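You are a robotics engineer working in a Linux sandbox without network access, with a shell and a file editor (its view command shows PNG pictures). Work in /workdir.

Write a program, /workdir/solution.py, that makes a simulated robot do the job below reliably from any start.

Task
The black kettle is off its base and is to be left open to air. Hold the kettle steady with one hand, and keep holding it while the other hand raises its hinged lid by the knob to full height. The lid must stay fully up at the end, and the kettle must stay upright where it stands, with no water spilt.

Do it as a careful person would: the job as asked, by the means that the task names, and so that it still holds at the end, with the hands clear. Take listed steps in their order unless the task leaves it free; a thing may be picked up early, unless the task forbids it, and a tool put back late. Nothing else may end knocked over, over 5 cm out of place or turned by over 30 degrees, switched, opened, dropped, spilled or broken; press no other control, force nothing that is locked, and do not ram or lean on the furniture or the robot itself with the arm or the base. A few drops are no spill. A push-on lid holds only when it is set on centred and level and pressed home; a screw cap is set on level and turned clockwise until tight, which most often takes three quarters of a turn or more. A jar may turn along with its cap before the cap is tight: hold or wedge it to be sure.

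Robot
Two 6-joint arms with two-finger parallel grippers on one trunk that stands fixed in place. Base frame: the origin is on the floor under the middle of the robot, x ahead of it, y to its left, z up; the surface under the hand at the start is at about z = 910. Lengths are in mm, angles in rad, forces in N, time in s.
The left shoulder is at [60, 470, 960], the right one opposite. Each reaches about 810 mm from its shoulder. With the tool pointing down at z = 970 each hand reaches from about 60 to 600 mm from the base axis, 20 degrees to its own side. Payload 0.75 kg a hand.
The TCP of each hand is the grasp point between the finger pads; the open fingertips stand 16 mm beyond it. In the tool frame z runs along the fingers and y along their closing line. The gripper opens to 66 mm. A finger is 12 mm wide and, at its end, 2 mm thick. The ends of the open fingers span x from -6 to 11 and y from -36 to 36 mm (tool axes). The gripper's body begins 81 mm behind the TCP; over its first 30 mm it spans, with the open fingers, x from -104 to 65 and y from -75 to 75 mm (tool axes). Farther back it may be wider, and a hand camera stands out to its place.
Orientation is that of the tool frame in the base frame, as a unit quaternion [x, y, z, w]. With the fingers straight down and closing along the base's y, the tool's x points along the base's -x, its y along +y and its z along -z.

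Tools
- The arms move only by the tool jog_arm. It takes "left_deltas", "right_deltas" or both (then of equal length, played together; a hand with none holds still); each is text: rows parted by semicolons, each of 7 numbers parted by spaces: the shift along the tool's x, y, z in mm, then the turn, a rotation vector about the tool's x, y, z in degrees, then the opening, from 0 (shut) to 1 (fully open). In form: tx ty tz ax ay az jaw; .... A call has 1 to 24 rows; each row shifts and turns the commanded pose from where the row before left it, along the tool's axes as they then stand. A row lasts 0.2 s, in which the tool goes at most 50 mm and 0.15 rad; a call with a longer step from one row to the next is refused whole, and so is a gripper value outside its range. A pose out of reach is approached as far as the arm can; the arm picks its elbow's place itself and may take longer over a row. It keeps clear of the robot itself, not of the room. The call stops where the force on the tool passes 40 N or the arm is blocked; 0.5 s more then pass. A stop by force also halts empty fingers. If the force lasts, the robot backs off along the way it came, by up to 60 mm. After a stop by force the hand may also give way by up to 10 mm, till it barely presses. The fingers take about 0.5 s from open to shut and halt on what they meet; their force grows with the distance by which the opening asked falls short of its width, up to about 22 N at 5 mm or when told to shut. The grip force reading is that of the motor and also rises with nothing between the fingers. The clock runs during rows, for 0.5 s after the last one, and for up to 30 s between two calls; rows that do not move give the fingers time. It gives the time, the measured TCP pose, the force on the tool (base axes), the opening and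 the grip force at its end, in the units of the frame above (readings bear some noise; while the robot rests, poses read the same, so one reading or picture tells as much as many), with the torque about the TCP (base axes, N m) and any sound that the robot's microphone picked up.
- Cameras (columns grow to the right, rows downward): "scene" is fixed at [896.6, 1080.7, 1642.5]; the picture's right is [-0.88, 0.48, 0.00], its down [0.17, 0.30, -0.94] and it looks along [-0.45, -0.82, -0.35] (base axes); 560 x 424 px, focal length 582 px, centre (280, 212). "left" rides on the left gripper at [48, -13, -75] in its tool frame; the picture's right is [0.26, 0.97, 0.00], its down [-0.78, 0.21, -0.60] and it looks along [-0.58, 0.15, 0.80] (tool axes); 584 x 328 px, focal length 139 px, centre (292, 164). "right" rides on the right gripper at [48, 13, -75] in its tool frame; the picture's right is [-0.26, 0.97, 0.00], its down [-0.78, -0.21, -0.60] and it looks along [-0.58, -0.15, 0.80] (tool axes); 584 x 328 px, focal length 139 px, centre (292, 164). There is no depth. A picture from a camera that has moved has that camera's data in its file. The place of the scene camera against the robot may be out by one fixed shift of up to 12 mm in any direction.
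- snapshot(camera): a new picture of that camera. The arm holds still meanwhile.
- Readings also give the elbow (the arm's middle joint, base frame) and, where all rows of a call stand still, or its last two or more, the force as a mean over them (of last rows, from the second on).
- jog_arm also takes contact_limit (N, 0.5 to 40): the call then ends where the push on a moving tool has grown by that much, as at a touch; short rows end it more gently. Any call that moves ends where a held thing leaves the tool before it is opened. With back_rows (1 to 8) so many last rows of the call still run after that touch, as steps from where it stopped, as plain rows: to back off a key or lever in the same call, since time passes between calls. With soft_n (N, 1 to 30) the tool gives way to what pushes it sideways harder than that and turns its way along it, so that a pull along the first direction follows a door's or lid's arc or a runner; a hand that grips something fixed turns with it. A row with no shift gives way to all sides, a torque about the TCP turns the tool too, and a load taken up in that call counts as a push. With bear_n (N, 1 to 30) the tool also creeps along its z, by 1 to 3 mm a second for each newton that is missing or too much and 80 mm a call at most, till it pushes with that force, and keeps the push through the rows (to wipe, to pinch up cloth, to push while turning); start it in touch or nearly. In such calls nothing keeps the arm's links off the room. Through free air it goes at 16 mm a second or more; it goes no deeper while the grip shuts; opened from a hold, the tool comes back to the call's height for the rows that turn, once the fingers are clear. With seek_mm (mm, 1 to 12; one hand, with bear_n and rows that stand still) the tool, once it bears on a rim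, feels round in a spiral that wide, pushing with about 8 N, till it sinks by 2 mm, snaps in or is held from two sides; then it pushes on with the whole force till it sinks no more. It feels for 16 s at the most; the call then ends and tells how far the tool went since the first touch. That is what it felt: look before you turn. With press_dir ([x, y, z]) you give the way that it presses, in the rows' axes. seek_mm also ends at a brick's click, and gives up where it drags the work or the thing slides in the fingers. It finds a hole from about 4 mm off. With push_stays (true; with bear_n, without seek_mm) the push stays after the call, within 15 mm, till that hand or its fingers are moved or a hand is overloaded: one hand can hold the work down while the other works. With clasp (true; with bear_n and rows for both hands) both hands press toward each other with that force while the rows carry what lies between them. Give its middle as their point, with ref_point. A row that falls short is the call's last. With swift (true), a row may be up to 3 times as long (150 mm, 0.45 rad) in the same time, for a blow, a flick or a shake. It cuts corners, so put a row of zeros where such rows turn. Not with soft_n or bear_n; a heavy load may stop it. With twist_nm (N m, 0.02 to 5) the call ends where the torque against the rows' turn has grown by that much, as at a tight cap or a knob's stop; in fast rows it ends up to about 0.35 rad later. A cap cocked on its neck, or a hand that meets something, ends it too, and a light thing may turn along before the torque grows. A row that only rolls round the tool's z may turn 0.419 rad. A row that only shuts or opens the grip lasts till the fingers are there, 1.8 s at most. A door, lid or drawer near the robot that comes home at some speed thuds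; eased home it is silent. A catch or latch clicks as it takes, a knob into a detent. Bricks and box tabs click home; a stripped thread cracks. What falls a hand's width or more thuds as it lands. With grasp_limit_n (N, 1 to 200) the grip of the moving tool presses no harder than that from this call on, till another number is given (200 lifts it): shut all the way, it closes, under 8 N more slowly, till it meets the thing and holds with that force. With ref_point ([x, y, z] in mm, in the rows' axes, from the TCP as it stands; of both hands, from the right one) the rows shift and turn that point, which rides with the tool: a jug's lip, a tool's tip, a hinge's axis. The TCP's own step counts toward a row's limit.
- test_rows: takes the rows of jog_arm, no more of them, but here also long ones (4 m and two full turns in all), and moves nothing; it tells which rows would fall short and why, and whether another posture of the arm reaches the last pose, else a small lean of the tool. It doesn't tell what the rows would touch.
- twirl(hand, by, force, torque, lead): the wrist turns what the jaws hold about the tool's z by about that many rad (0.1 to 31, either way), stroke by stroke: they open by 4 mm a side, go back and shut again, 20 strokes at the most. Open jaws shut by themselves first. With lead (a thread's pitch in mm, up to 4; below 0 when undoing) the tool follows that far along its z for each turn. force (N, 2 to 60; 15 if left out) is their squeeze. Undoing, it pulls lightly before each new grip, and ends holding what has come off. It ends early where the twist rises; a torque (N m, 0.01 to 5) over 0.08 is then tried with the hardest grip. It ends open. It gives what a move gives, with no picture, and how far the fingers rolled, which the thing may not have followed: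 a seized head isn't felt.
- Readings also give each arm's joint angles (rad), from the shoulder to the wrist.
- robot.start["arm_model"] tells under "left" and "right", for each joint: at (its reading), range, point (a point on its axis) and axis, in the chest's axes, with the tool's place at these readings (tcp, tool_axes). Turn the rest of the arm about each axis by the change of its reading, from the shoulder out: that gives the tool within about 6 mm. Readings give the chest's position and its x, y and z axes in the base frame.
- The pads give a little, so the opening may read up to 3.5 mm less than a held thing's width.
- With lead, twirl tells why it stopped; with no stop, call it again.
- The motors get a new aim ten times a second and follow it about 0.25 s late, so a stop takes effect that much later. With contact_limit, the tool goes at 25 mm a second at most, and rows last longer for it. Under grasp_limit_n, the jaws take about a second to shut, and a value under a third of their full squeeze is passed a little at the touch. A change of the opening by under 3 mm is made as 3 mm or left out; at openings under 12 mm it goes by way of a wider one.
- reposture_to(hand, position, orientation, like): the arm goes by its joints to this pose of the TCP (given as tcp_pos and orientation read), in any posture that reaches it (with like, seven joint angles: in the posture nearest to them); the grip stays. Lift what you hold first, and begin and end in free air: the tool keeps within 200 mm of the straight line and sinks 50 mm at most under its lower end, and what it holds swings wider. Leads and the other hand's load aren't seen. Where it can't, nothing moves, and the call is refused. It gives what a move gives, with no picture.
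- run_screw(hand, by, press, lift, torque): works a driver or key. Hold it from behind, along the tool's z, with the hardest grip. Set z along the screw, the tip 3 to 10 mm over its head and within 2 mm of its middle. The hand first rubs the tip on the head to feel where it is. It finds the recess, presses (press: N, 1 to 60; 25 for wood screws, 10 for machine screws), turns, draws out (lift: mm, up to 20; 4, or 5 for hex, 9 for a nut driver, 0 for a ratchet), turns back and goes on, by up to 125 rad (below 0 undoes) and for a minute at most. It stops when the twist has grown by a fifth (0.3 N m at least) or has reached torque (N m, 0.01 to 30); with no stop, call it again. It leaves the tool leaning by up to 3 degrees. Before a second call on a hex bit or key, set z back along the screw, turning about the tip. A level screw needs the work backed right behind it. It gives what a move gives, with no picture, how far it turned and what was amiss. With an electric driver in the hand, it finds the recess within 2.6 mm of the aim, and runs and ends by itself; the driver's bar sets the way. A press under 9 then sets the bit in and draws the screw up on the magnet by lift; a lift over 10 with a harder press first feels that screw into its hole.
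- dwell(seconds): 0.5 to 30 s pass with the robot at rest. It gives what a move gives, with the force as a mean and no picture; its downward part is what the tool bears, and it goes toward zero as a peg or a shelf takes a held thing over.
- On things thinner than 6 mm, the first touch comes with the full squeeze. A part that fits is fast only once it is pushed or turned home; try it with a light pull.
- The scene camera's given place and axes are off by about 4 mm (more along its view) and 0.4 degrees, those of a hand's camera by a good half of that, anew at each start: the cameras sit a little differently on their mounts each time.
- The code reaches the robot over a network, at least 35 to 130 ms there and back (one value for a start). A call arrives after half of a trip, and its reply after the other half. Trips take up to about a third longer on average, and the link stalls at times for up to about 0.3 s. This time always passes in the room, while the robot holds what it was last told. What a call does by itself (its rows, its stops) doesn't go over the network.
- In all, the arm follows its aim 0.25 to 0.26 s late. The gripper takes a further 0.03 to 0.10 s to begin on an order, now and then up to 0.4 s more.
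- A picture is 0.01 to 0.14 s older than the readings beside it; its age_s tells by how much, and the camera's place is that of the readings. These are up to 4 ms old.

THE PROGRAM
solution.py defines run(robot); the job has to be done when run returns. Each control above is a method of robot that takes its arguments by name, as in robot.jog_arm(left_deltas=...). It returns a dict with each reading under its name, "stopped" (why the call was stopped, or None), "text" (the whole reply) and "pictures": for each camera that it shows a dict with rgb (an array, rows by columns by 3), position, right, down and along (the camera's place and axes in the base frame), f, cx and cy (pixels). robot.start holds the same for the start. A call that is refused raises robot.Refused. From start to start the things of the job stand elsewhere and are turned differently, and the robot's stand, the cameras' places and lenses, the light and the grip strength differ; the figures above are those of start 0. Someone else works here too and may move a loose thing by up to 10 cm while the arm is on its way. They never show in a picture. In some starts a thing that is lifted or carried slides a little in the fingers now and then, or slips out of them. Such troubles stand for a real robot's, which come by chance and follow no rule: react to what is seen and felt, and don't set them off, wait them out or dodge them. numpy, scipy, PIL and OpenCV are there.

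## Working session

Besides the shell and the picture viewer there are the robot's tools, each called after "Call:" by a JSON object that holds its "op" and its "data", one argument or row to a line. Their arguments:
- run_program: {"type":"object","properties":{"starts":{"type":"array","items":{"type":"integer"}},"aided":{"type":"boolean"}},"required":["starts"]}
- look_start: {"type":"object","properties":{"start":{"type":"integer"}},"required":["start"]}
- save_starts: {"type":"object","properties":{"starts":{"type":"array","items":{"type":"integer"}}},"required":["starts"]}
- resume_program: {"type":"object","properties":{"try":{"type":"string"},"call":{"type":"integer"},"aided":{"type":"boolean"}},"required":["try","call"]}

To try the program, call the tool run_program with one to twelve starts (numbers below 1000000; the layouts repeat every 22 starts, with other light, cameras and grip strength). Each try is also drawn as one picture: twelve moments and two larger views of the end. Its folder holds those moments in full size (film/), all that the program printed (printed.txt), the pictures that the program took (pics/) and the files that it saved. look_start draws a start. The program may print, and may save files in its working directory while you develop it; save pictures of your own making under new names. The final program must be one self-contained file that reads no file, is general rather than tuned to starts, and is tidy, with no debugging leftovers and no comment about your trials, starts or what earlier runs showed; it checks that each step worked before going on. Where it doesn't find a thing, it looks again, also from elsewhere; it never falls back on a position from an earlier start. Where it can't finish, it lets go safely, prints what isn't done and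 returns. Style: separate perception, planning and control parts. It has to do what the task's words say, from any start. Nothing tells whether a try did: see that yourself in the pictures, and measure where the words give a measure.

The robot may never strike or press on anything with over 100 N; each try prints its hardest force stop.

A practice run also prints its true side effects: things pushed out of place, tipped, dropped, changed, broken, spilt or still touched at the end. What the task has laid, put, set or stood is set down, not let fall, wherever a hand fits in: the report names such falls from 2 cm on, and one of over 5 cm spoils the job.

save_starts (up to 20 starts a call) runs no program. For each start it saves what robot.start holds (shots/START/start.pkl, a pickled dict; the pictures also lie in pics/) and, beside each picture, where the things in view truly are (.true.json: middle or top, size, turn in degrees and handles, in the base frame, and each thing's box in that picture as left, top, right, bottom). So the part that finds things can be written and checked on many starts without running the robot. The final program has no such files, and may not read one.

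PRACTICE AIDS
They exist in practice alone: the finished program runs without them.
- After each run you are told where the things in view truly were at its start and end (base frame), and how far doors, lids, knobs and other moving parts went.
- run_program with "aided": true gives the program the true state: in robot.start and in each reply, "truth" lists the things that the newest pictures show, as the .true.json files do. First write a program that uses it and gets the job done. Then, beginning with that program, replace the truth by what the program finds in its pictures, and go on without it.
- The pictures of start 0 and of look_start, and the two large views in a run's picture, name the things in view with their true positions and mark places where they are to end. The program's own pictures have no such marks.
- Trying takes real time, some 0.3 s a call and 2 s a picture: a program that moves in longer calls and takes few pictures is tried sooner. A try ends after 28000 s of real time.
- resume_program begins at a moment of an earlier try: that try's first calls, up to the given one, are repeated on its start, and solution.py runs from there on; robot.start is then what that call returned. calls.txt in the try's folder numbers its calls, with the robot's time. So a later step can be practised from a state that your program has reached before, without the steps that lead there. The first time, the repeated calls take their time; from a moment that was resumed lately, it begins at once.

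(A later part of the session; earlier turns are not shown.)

View /workdir/dev/m.png

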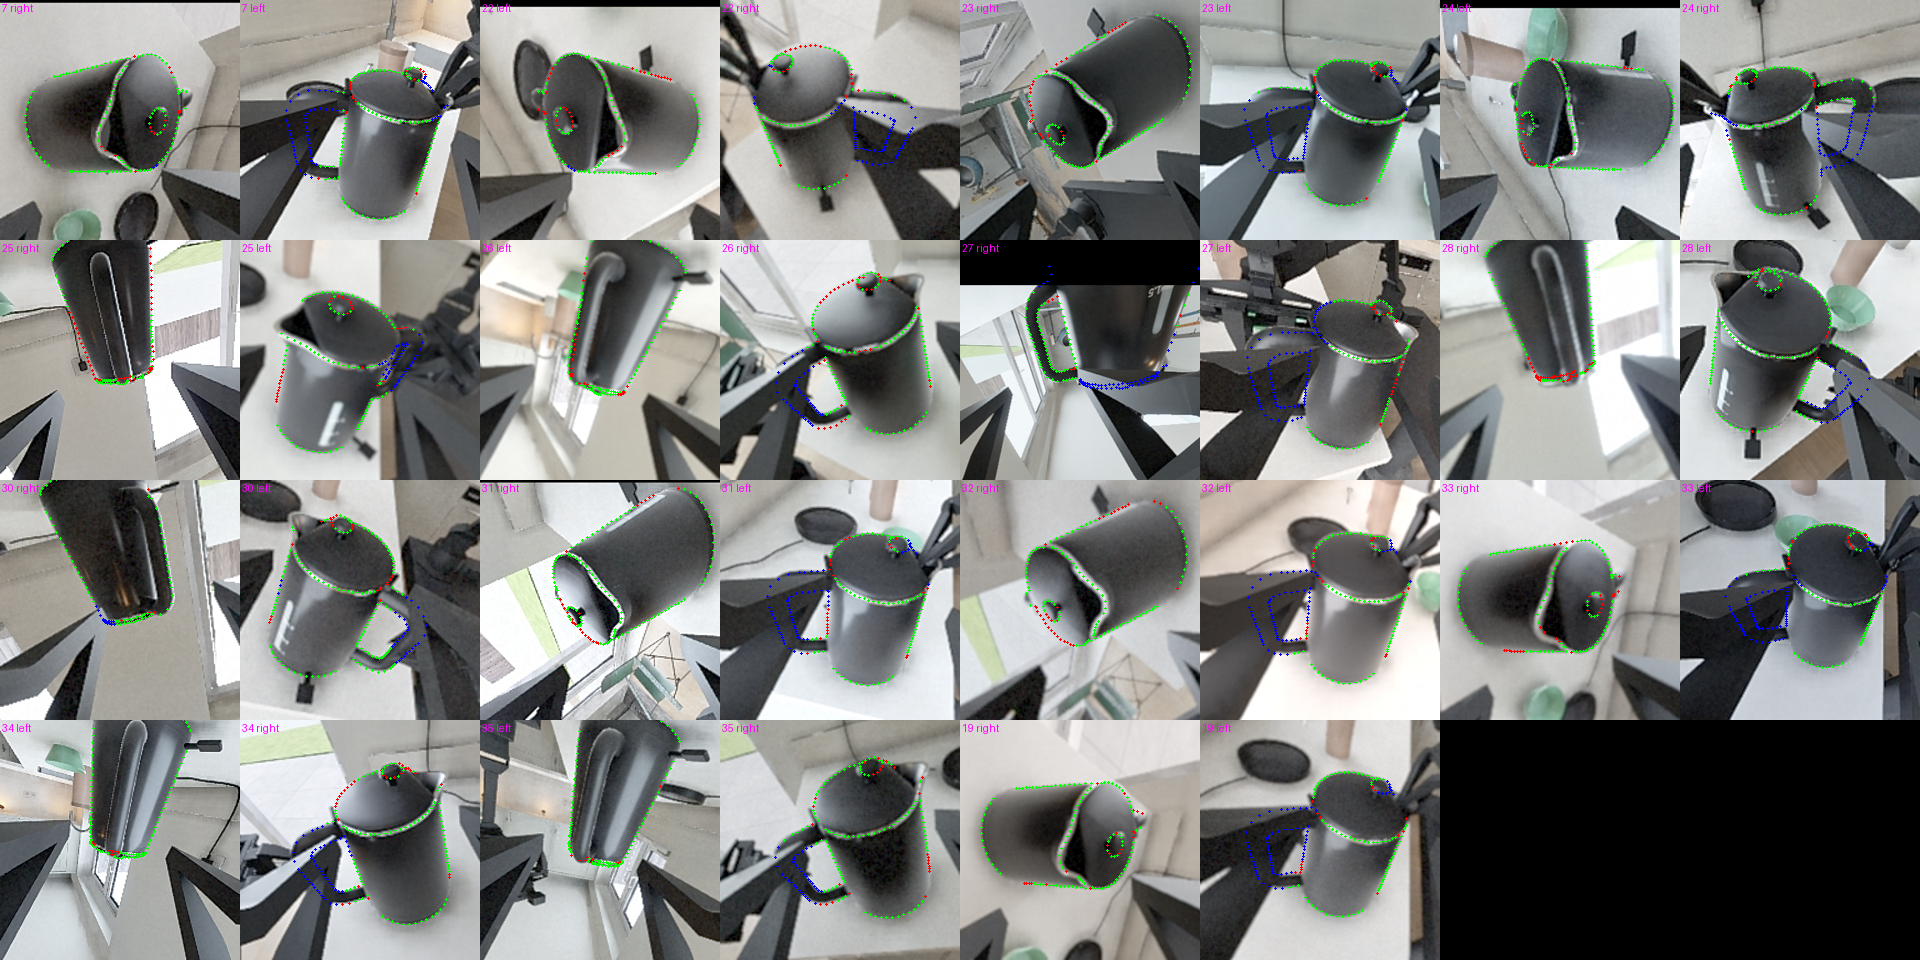

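```bash
cd /workdir && wc -l src/*.py dev/*.py && cat src/a_geom.py src/b_see.py
```

```text
   159 src/a_geom.py
   361 src/b_see.py
   251 src/c_plan.py
   127 src/d_ctl.py
    40 dev/calib.py
    35 dev/exp1.py
    32 dev/exp2.py
    43 dev/exp3.py
    12 dev/exp4.py
    24 dev/exp5.py
    49 dev/exp6.py
    24 dev/exp7.py
    61 dev/exp8.py
    24 dev/hook.py
    49 dev/kin.py
    46 dev/lib.py
    20 dev/list.py
    12 dev/mont.py
    53 dev/mount.py
     8 dev/pics.py
    20 dev/t1.py
    14 dev/t10.py
    25 dev/t11.py
    16 dev/t12.py
     9 dev/t13.py
    16 dev/t14.py
    14 dev/t15.py
    31 dev/t16.py
    25 dev/t17.py
    15 dev/t2.py
    26 dev/t3.py
    11 dev/t4.py
    16 dev/t5.py
    10 dev/t6.py
    19 dev/t7.py
     8 dev/t8.py
    16 dev/t9.py
     8 dev/tp.py
    13 dev/trj.py
    12 dev/trk.py
   159 dev/vis0.py
    13 dev/zoom.py
  1926 total
"""Hold the kettle with one hand and raise its lid by the knob with the other.

Lengths are in mm and angles in rad; poses are 4 x 4 matrices. The kettle's own
frame has its origin under the middle of the body, x toward the handle and z up.
"""
from dataclasses import dataclass
from functools import cached_property
from itertools import product
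from typing import Callable

import cv2
import numpy as np
from scipy.spatial.transform import Rotation

SIDES = ("left", "right")
COUNTER_Z = 910.0
MAST_X, MAST_R = -210.0, 50.0
JAW_MAX = 66.0


class Failed(Exception):
    """A step did not work."""


# ----------------------------------------------------------------------------
# Geometry
# ----------------------------------------------------------------------------

def unit(v):
    return v / np.maximum(np.linalg.norm(v, axis=-1, keepdims=True), 1e-9)


def turn(axis, angle):
    """Poses turned about a coordinate axis (0, 1 or 2); angle may be an array."""
    angle = np.asarray(angle, float)
    i, j = (axis + 1) % 3, (axis + 2) % 3
    pose = np.tile(np.eye(4), angle.shape + (1, 1))
    pose[..., i, i] = pose[..., j, j] = np.cos(angle)
    pose[..., j, i] = np.sin(angle)
    pose[..., i, j] = -np.sin(angle)
    return pose


def shift(x=0.0, y=0.0, z=0.0):
    offset = np.stack(np.broadcast_arrays(x, y, z), -1)
    pose = np.tile(np.eye(4), offset.shape[:-1] + (1, 1))
    pose[..., :3, 3] = offset
    return pose


def carry(pose, points):
    """Points (..., n, 3) given in the frame of a pose, in the outer frame."""
    return points @ np.swapaxes(pose[..., :3, :3], -1, -2) + pose[..., None, :3, 3]


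def nudged(pose, step, about):
    """A pose turned by step[:3] about a point and then shifted by step[3:]."""
    change = shift(*(about + step[3:]))
    change[:3, :3] = Rotation.from_rotvec(step[:3]).as_matrix()
    return change @ shift(*-about) @ pose


def difference(to, start, point=(0.0, 0.0, 0.0)):
    """Rotation vector between two poses, and the shift of a point riding on them."""
    spin = Rotation.from_matrix(to[:3, :3] @ start[:3, :3].T).as_rotvec()
    return np.r_[spin, ((to - start) @ np.r_[point, 1.0])[:3]]


def subdivided(start, poses, length, angle):
    """The poses with others put between, so that no step is longer or turns more than this."""
    steps = []
    for pose in poses:
        change = difference(pose, start)
        count = int(max(np.linalg.norm(change[3:]) / length, np.linalg.norm(change[:3]) / angle)) + 1
        steps += [nudged(start, change * k / count, start[:3, 3]) for k in range(1, count + 1)]
        start = pose
    return steps


def pointing(azimuth, pitch, roll=0.0):
    """Tool orientation: fingers along the azimuth and pitched down; at roll 0 the camera is below."""
    return turn(2, azimuth) @ turn(1, pitch) @ turn(0, roll) @ turn(1, np.pi / 2)


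def upright(pose):
    """The kettle pose that stands level on the counter and is nearest to a fitted one."""
    middle = carry(pose, MIDDLE[None])[0]
    return shift(middle[0], middle[1], COUNTER_Z) @ turn(2, np.arctan2(pose[1, 0], pose[0, 0]))


# ----------------------------------------------------------------------------
# Shapes of the kettle and of the hand
# ----------------------------------------------------------------------------

MIDDLE = np.array([0.0, 0.0, 160.0])
FOOT_R, BODY_R, BODY_TAPER = 77.4, 79.7, 0.1047
RIM_R, RIM_Z, SPOUT_LENGTH, SPOUT_SPAN = 58.9, 194.4, 17.8, 0.66
SPOUT_WALL = np.array([-55.0, 0.0, 194.0])
LID_R, LID_Z, LID_DOME, LID_CUT = 58.6, 198.0, 11.0, -44.5
HINGE = np.array([58.0, 0.0, 199.0])
LID_OPEN = np.radians(82)
KNOB = np.array([-16.2, 0.0, 222.0])
KNOB_RADII = np.array([11.8, 11.8, 5.3])
BAR_X, BAR_SLANT, BAR_R, BAR_HALF_WIDTH = 124.0, 0.043, 10.0, 11.6
HANDLE_TOP, HANDLE_BOTTOM, HANDLE_BEND = 179.0, 41.8, 29.0

# Cross-sections of a finger: z, the range of x, and the range of y beyond its pad.
FINGER = np.array([(16, -6, 7, 0, 3), (2, -9, 11, 0, 8), (-14, -13, 15, 1, 14), (-30, -18, 19, 2, 20),
                   (-44, -22, 25, 3, 25), (-56, -25, 25, 4, 26), (-70, -26, 18, 4, 26)], float)
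# Straight edges of the fully open fingers as the left camera sees them, clockwise; the right one's are mirrored.
FINGER_EDGES = np.array([[(14.6, -51.1, -18.4), (9.2, -35.3, 12.6)], [(7.6, -33.1, 14.6), (-1.5, -33.3, 14.6)],
                         [(-28.7, 42.7, -42.4), (-2.7, 33.1, 10.6)], [(0.4, 32.4, 14.6), (6.5, 32.3, 14.6)],
                         [(8.7, 35.1, 12.6), (15.6, 55.8, -25.4)]])
# Spheres (x, y, z, radius) round the rail, the cameras and the wrist.
PALM = np.array([(x, y, -96, 19) for x in (-12, 12) for y in (-58, -35, -12, 12, 35, 58)]
                + [(-78, 0, -113, 36), (-45, 0, -120, 22), (48, 8, -80, 19), (48, -8, -80, 19),
                   (0, 0, -130, 36), (0, 0, -165, 36), (0, 0, -200, 38)], float)


def finger_corners(opening):
    """Corners of the fingers' sections in the tool frame: (finger, section, corner, 3)."""
    return np.array([[[(x, side * (opening / 2 + y), z) for x in (x0, x1) for y in (y0, y1)]
                      for z, x0, x1, y0, y1 in FINGER] for side in (1, -1)])


def lid_pose(angle):
    """Carries the shut lid to this opening angle, in the kettle's frame."""
    return shift(*HINGE) @ turn(1, angle) @ shift(*-HINGE)


def bar_x(z):
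    return BAR_X + BAR_SLANT * (113 - z)


def rim_radius(bearing):
    """Radius of the rim, spout included, at a bearing from the handle (0 to 2 pi)."""
    return RIM_R + SPOUT_LENGTH * np.cos(np.clip((bearing - np.pi) / SPOUT_SPAN, -1, 1) * np.pi / 2) ** 4


def kettle_distance(points, lid=0.0):
    """Rough signed distance from points (..., n, 3) in the kettle's frame to its surface."""
    def extruded(a, b):
        return np.hypot(np.maximum(a, 0), np.maximum(b, 0)) + np.minimum(np.maximum(a, b), 0)

    x, y, z = np.moveaxis(points, -1, 0)
    flare = (rim_radius(np.arctan2(y, x) % (2 * np.pi)) - RIM_R) * np.clip((z - 165) / 30, 0, 1)
    body = extruded(np.hypot(x, y) - (BODY_R - BODY_TAPER * z + flare), abs(z - 98) - 97.5)
    loop = extruded(x - bar_x(z) + HANDLE_BEND, abs(z - (HANDLE_TOP + HANDLE_BOTTOM) / 2)
                    - (HANDLE_TOP - HANDLE_BOTTOM) / 2 + HANDLE_BEND) - HANDLE_BEND
    handle = extruded(np.hypot(loop, y) - BAR_R, 50 - x)
    on_lid = carry(lid_pose(-np.asarray(lid)), points)
    x, y, z = np.moveaxis(on_lid, -1, 0)
    r = np.hypot(x, y)
    dome = LID_Z + LID_DOME * np.sqrt(np.clip(1 - (r / LID_R) ** 2, 0, 1))
    cover = extruded(np.maximum(r - LID_R, LID_CUT - x), np.maximum(z - dome, RIM_Z + 1 - z))
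    knob = extruded(np.hypot(x - KNOB[0], y) - 6.5, abs(z - KNOB[2])) - KNOB_RADII[2]
    return np.minimum(np.minimum(body, handle), np.minimum(cover, knob))


# ----------------------------------------------------------------------------
# Perception
# ----------------------------------------------------------------------------

BODY, HANDLE, RIM, LID, GRIP = range(5)


class View:
    """A picture with its camera, and a mask of the pixels that the robot does not cover.

    The camera's pose is in doubt by a tilt (degrees) and an offset.
    """

    def __init__(self, picture, tilt=3.5, offset=5.0):
        self.tilt, self.offset = tilt, offset
        self.eye = np.array(picture["position"], float)
        self.axes = np.array([picture["right"], picture["down"], picture["along"]], float)
        self.focal = picture["f"]
        self.centre = np.array([picture["cx"], picture["cy"]]) - 0.5
        grey = np.asarray(picture["rgb"], np.float32).mean(2) / 255
        self.tone = cv2.GaussianBlur(np.sqrt(grey + 0.01), (0, 0), 0.7)
        self.free = np.ones(grey.shape, np.float32)

    @cached_property
    def edge_maps(self):
        """For each of 16 directions, how far each pixel speaks for the edge of a dark thing near it."""
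        slopes = np.stack([cv2.Sobel(self.tone, -1, 1, 0), cv2.Sobel(self.tone, -1, 0, 1)], -1) / 8
        dark = np.clip((0.8 - cv2.erode(self.tone, np.ones((5, 5)))) / 0.2, 0, 1) * self.free
        maps = []
        for direction in circle(16)[:, :2]:
            slope = slopes @ direction
            edge = dark * np.clip(slope / 0.05, 0, 1) * (slope > 0.9 * np.linalg.norm(slopes, axis=-1))
            maps.append(self.free * (cv2.GaussianBlur(cv2.dilate(edge, np.ones((3, 3))), (0, 0), 1.2) - 0.25))
        return np.pad(maps, ((0, 0), (1, 1), (1, 1)))

    def project(self, points):
        local = (points - self.eye) @ self.axes.T
        return self.centre + self.focal * local[..., :2] / np.maximum(local[..., 2:], 1.0)

    def sample(self, image, pixels):
        grid = pixels.astype(np.float32).reshape(-1, pixels.shape[-2], 2)
        return cv2.remap(image, grid, None, cv2.INTER_LINEAR).reshape(pixels.shape[:-1])

    def across(self, pixels, normals, offsets):
        """Brightness along the normals through some pixels, and where it is not covered."""
        line = pixels[:, None] + normals[:, None] * offsets[:, None]
        along = normals[:, None, ::-1] * [1, -1]
        tone = sum(self.sample(self.tone, line + k * along) for k in (-1, 0, 1)) / 3
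        return tone, self.sample(self.free, line) > 0.99

    def cover(self, points, margin):
        """Masks the hull of these points, widened by a margin in pixels."""
        hull = cv2.convexHull(np.clip(self.project(points), -4000, 4000).round().astype(np.int32))
        cv2.fillConvexPoly(self.free, hull, 0.0)
        cv2.polylines(self.free, [hull], True, 0.0, 2 * margin + 1)

    def cover_fingers(self, tool, opening, margin):
        for finger in finger_corners(opening):
            for near, far in zip(finger, finger[1:]):
                self.cover(carry(tool, np.vstack([near, far])), margin)

    def cover_spheres(self, centres, radii):
        ball = unit(np.array(list(product((-1, -0.4, 0.4, 1), repeat=3))))
        for centre, radius in zip(centres, radii):
            if (centre - self.eye) @ self.axes[2] > radius:
                self.cover(centre + (radius + 8) * ball, 1)


def circle(count):
    angle = np.arange(count) * 2 * np.pi / count
    return np.stack([np.cos(angle), np.sin(angle), np.zeros(count)], -1)


def ring_outline(eye, centres, first, radii, slope=0.0):
    """Outline points and normals of a shape made of rings, each spanned by first and the y axis."""
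    second = np.array([0.0, 1.0, 0.0])
    axis = np.cross(first, second)
    a, b, height = (((eye - centres) * v).sum(-1) for v in (first, second, axis))
    cosine = (radii - slope * height) / np.hypot(a, b)
    angle = (np.arctan2(b, a) + [[1], [-1]] * np.arccos(np.clip(cosine, -1, 1)))[..., None]
    radial = np.cos(angle) * first + np.sin(angle) * second
    seen = abs(cosine) < 1
    return ((centres + radii[:, None] * radial)[:, seen].reshape(-1, 3),
            unit(radial + slope * axis)[:, seen].reshape(-1, 3))


def ellipsoid_outline(eye, centre, radii, count):
    toward = (eye - centre) / radii
    distance = np.linalg.norm(toward)
    first = unit(np.cross(toward, [0.01, 0.02, 1.0]))
    frame = np.array([first, np.cross(unit(toward), first), unit(toward)])
    sphere = toward / distance ** 2 + np.sqrt(max(1 - distance ** -2, 0)) * circle(count) @ frame
    return centre + sphere * radii, unit(sphere / radii)


def edge_outline(eye, points, tangents, outward):
    normals = unit(np.cross(tangents, points - eye))
    return points, normals * np.sign((normals * outward).sum(-1, keepdims=True))


def handle_rings():
    """Centres of the handle's cross-sections, and the outward direction at each."""
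    top, bottom, inner = HANDLE_TOP - HANDLE_BEND, HANDLE_BOTTOM + HANDLE_BEND, -HANDLE_BEND
    quarter = np.linspace(0, np.pi / 2, 6)
    rows = ([(x, top, 0) for x in np.linspace(inner - 26, inner - 6, 4)] + [(inner, top, a) for a in quarter]
            + [(inner, z, np.pi / 2) for z in np.linspace(top - 7, bottom + 7, 10)]
            + [(inner, bottom, a + np.pi / 2) for a in quarter] + [(inner - x, bottom, np.pi) for x in (7, 14)])
    x, z, angle = np.array(rows).T
    outward = np.stack([np.sin(angle), 0 * x, np.cos(angle)], -1)
    centres = np.stack([x, 0 * x, z], -1) + HANDLE_BEND * outward
    centres[:, 0] += bar_x(centres[:, 2])
    return centres, outward


def outline(eye, lid=0.0):
    """The kettle's edges that show from a point in its frame: points, outward normals and parts."""
    up = np.array([0.0, 0.0, 1.0])
    heights = np.linspace(18, 186, 20)
    pieces = [(BODY, *ring_outline(eye, heights[:, None] * up, np.array([1.0, 0, 0]),
                                   BODY_R - BODY_TAPER * heights, BODY_TAPER))]
    radial = circle(48)
    radial = radial[(radial @ eye) > FOOT_R]
    pieces.append((BODY, *edge_outline(eye, FOOT_R * radial + up, np.cross(up, radial), radial - up)))

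    centres, outward = handle_rings()
    widen = np.array([1, BAR_HALF_WIDTH / BAR_R, 1])
    points, normals = ring_outline(eye / widen, centres, outward, np.full(len(centres), BAR_R))
    pieces.append((HANDLE, points * widen, unit(normals / widen)))

    rim = circle(72) * rim_radius(np.arange(72) * 2 * np.pi / 72)[:, None] + RIM_Z * up
    tangents = np.roll(rim, -1, 0) - np.roll(rim, 1, 0)
    outward = unit(np.cross(tangents, up))
    facing = (unit(eye - rim) * outward).sum(-1)
    near, far = facing > 0.2, (facing < -0.1) & (lid > 0.5) & (eye[2] > RIM_Z)
    pieces.append((RIM, *edge_outline(eye, rim[near], tangents[near], outward[near])))
    pieces.append((BODY, *edge_outline(eye, (rim - 2 * outward)[far], tangents[far], outward[far])))

    raised = lid_pose(lid)
    lid_eye = carry(lid_pose(-lid), eye[None])[0]
    points, normals = ellipsoid_outline(lid_eye, LID_Z * up, np.array([LID_R, LID_R, LID_DOME]), 56)
    real = (points[:, 0] > LID_CUT) & (points[:, 2] > LID_Z - 2.5)
    across = np.linspace(-0.9, 0.9, 11) * np.sqrt(LID_R ** 2 - LID_CUT ** 2)
    crest = LID_DOME * np.sqrt(1 - (across ** 2 + LID_CUT ** 2) / LID_R ** 2)
    crest *= (lid_eye[2] > LID_Z) == (lid_eye[0] > LID_CUT)
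    cut = np.stack([np.full(11, LID_CUT), across, LID_Z + crest], -1)
    for part, (points, normals) in ((LID, (points[real], normals[real])),
                                    (LID, edge_outline(lid_eye, cut, np.gradient(cut, axis=0), [-1, 0, 0])),
                                    (GRIP, ellipsoid_outline(lid_eye, KNOB, KNOB_RADII, 16))):
        pieces.append((part, carry(raised, points), normals @ raised[:3, :3].T))

    parts = np.concatenate([np.full(len(piece[1]), piece[0]) for piece in pieces])
    points, normals = (np.vstack([piece[i] for piece in pieces]) for i in (1, 2))
    rays = unit(eye - points)[:, None] * (3 + np.arange(17)[:, None] ** 1.9)
    height = carry(lid_pose(-lid), points)[:, 2:] - LID_Z
    on_lid = points + (eye - points) * np.clip(height / (height + LID_Z - lid_eye[2]), 0, 1)
    hidden = kettle_distance(np.concatenate([points[:, None] + rays, on_lid[:, None]], 1), lid).min(1) < -1.5
    backed = kettle_distance((points + 2 * normals)[:, None] - rays, lid).min(1) < 0
    shown = ~hidden & (~backed | (parts == RIM) | (parts == GRIP))
    return points[shown], normals[shown], parts[shown]


@dataclass
class Edges:
    """The kettle's outline laid over a picture, with the picture's edge strength across each point."""
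    points: np.ndarray
    parts: np.ndarray
    pixels: np.ndarray
    normals: np.ndarray
    strength: np.ndarray
    usable: np.ndarray


def lay_over(view, kettle, lid):
    """The kettle's outline in a picture: its points, their parts, their pixels and the normals there."""
    points, normals, parts = outline(carry(np.linalg.inv(kettle), view.eye[None])[0], lid)
    pixels = view.project(carry(kettle, points))
    return points, parts, pixels, unit(view.project(carry(kettle, points + 0.5 * normals)) - pixels)


def trace(view, kettle, lid, reach):
    """Dark-to-light steps (bright lines for the rim) within some pixels of the expected outline."""
    points, parts, pixels, normals = lay_over(view, kettle, lid)
    offsets = np.arange(-reach - 3, reach + 3.1, 0.5)
    tone, free = view.across(pixels, normals, offsets)
    step = tone[:, 8:-4] - tone[:, 4:-8]
    strength = np.maximum(step, -0.3 * step)
    strength[parts == GRIP] = 1.5 * abs(step[parts == GRIP])
    inner, outer = tone[:, :-12], tone[:, 12:]
    ridge = tone[:, 6:-6] - 0.5 * np.maximum(inner, outer) - 0.25 * (inner + outer)
    strength[parts == RIM] = np.maximum(ridge[parts == RIM], 0)
    strength *= free[:, 3:-9] & free[:, 9:-3]
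    usable = free[:, abs(offsets) <= 2].all(1)
    return Edges(points, parts, pixels, normals, strength, usable)


def nearest_peaks(strength):
    """Offset and weight of the best edge in each row of strengths, which are half a pixel apart."""
    before, peak, after = strength[:, :-2], strength[:, 1:-1], strength[:, 2:]
    reach = (strength.shape[1] - 1) / 4
    grid = np.linspace(-reach, reach, strength.shape[1])[1:-1]
    offsets = grid + 0.25 * (before - after) / np.minimum(before - 2 * peak + after, -1e-6)
    peak = peak * ((peak >= before) & (peak > after) & (before > 0) & (after > 0) & (peak > 0.025))
    best = np.argmax(peak * np.exp(-0.5 * (grid / (0.8 * reach)) ** 2), 1)
    rows = np.arange(len(best))
    weights = np.clip(peak[rows, best] / 0.12, 0, 1)
    return np.where(weights > 0, offsets[rows, best], 0), weights


def mount_offset(view, tool, side):
    """How far a hand's camera sits from its given place (tool axes), as far as the open fingers tell."""
    mirror = np.array([1, 1 if side == "left" else -1, 1])
    first, last = np.moveaxis(FINGER_EDGES * mirror, 1, 0)
    points = np.linspace(first, last, 6).reshape(-1, 3)
    ahead = points + np.tile(unit(last - first), (6, 1))
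    offset = np.zeros(3)
    for reach in (8, 6, 4, 3, 2, 2):
        pixels = view.project(carry(tool, points - offset))
        normals = unit(view.project(carry(tool, ahead - offset)) - pixels)[:, ::-1] * [1, -1] * mirror[1]
        tone, _ = view.across(pixels, normals, np.arange(-reach - 1, reach + 1.1, 0.5))
        misses, weights = nearest_peaks(np.maximum(tone[:, 4:] - tone[:, :-4], 1e-6))
        slopes = ((view.project(carry(tool, points - offset - np.eye(3)[:, None])) - pixels) * normals).sum(-1)
        weighted = slopes * weights / (1 + (misses / reach) ** 2) ** 2
        offset += np.linalg.solve(weighted @ slopes.T + np.eye(3) / 9, weighted @ misses - offset / 9)
    return offset * (np.mean(weights * (abs(misses) < 1)) > 0.7)


def doubt(kettle, pivot, tilt, offset, slide=0.0, yaw=0.0):
    """Information matrix of a kettle pose as one camera sees it.

    The camera may be tilted about a pivot and offset; the kettle may have slid and turned.
    """
    lever = np.vstack([np.eye(3), np.cross(np.eye(3), carry(kettle, MIDDLE[None])[0] - pivot).T])
    own = np.square([0, 0, np.radians(yaw), np.hypot(offset, slide), np.hypot(offset, slide), offset])
    return np.linalg.inv(lever @ lever.T * np.radians(tilt) ** 2 + np.diag(own))


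def align(view, start, expected, information, lid=0.0, reaches=(10, 7, 5, 3, 3, 2)):
    """Moves a kettle pose till its outline lies on the picture's edges, held back toward the expected one."""
    pose = start
    for reach in reaches:
        edges = trace(view, pose, lid, reach)
        offsets, weights = nearest_peaks(edges.strength)
        goal = edges.pixels + edges.normals * offsets[:, None]
        spread = max(0.4 * reach, 0.7)
        for _ in range(3):
            middle = carry(pose, MIDDLE[None])[0]
            trials = np.array([pose] + [nudged(pose, step, middle) for step in 1e-4 * np.eye(6)])
            misses = ((view.project(carry(trials, edges.points)) - goal) * edges.normals).sum(-1)
            slopes = (misses[1:] - misses[0]) / 1e-4
            weighted = slopes * 0.5 * weights / (1 + (misses[0] / spread) ** 2) ** 2 / min(spread, 2) ** 2
            pull = information @ difference(pose, expected, MIDDLE)
            pose = nudged(pose, -np.linalg.solve(weighted @ slopes.T + information,
                                                 weighted @ misses[0] + pull), middle)
    return pose


@dataclass
class Sighting:
    """The kettle as one picture shows it, with the evidence for that and the share of its outline found."""
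    view: View
    pose: np.ndarray
    lid: float
    score: float
    share: float


def assess(view, kettle, lid):
    """Edges found on the outline count for a pose, and missing ones against it."""
    edges = trace(view, kettle, lid, 2)
    offsets, weights = nearest_peaks(edges.strength)
    found = (weights * np.exp(-0.5 * (offsets / 1.2) ** 2))[edges.usable]
    return Sighting(view, kettle, lid, (found - 0.3).sum(), found.sum() / max(len(found), 1))


def scan(view, kettle, lid, reach, parts):
    """The shift of a pose, up to a reach (x, y, z), that lays these parts best on the picture: score and pose."""
    points, kinds, _, normals = lay_over(view, kettle, lid)
    chosen = np.isin(kinds, parts)
    directions = np.round(np.arctan2(normals[chosen, 1], normals[chosen, 0]) * 8 / np.pi).astype(int)
    step = max(3 * np.linalg.norm(carry(kettle, MIDDLE[None]) - view.eye) / view.focal, 5.0)
    shifts = np.array(list(product(*(step * np.arange(-round(r / step), round(r / step) + 1) for r in reach))))
    pixels = view.project(carry(kettle, points[chosen]) + shifts[:, None]).round()
    column, row = np.moveaxis(np.clip(pixels, -1, view.tone.shape[::-1]).astype(int) + 1, -1, 0)
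    scores = view.edge_maps[directions, row, column].sum(1)
    return scores.max(), shift(*shifts[scores.argmax()]) @ kettle


def fit(view, pose, lid, reaches):
    """The sighting nearest to a pose, for a kettle that stands on the counter."""
    expected = upright(pose)
    information = doubt(expected, view.eye, view.tilt, view.offset, slide=40, yaw=10)
    return assess(view, align(view, pose, expected, information, lid, reaches), lid)


def locate(view, guesses, lids, reach):
    """The best sighting within a reach of some poses, with the lid at one of some angles."""
    scanned = [(*scan(view, pose, lid, (reach,) * 3, (BODY, HANDLE, LID, GRIP)), lid)
               for pose, lid in product(guesses, lids)]
    return best_of(fit(view, pose, lid, (10, 7, 5, 3, 3, 2))
                   for _, pose, lid in sorted(scanned, key=lambda item: -item[0])[:3])


def best_of(sightings):
    return max(sightings, key=lambda sighting: sighting.score)


def search(view, lids):
    """Looks for the kettle all over the counter before the robot; gives a sighting for each way it may be turned."""
    cells = [scan(view, shift(x, y, COUNTER_Z), 0.0, (50, 50, 15 + 5 * view.tilt), (BODY, LID))
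             for x, y in product(range(250, 651, 100), range(-300, 301, 100))]
    places = []
    for _, pose in sorted(cells, key=lambda cell: -cell[0]):
        if all(np.linalg.norm(pose[:3, 3] - place[:3, 3]) > 60 for place in places):
            places.append(pose)
    turns = turn(2, np.radians(range(0, 360, 15)))
    found = best_of(locate(view, place @ turns, lids, 12) for place in places[:3])
    return [fit(view, pose, lid, (5, 3, 2)) for pose, lid in product(found.pose @ turns, lids)]


def apart(first, second):
    """How far two kettle poses lie from each other on the counter, and by how many degrees."""
    change = difference(upright(first), upright(second))
    return np.linalg.norm(change[3:]), np.degrees(abs(change[2]))


def agree(first, second):
    distance, angle = apart(first.pose, second.pose)
    return distance < 70 and angle < 16 and first.lid == second.lid


def vote(searches):
    """The sightings, one a picture at most, that agree best on the kettle; none if the pictures leave it open."""
    def backers(sighting):
        groups = ([other for other in found if other.score > 15 and agree(other, sighting)] for found in searches)
        return [best_of(group) for group in groups if group]

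    def total(group):
        return sum(sighting.score for sighting in group)

    leaders = [s for found in searches for s in sorted(found, key=lambda s: -s.score)[:8]]
    groups = sorted(map(backers, leaders), key=total, reverse=True)
    if len(groups[0]) < 2:
        return []
    leader = best_of(groups[0])
    rivals = [group for group in groups if group and not any(agree(other, leader) for other in group)]
    print('   vote',round(total(groups[0])),round(max(map(total, rivals), default=0)),len(groups[0]),end=' ')
    return groups[0] if total(groups[0]) > max(map(total, rivals), default=0) + 10 else []


def mean_pose(sightings):
    """The upright pose in the middle of some sightings."""
    return upright(np.average([upright(s.pose) for s in sightings], axis=0, weights=[s.score for s in sightings]))


def lid_angle(sightings):
    """The angle of a raised lid that fits some sightings best."""
    angles = np.radians(np.arange(64, 91, 2))
    scores = [sum(fit(s.view, s.pose, angle, (3, 2, 2)).score for s in sightings) for angle in angles]
    return np.average(angles, weights=np.exp((scores - np.max(scores)) / 3))
```

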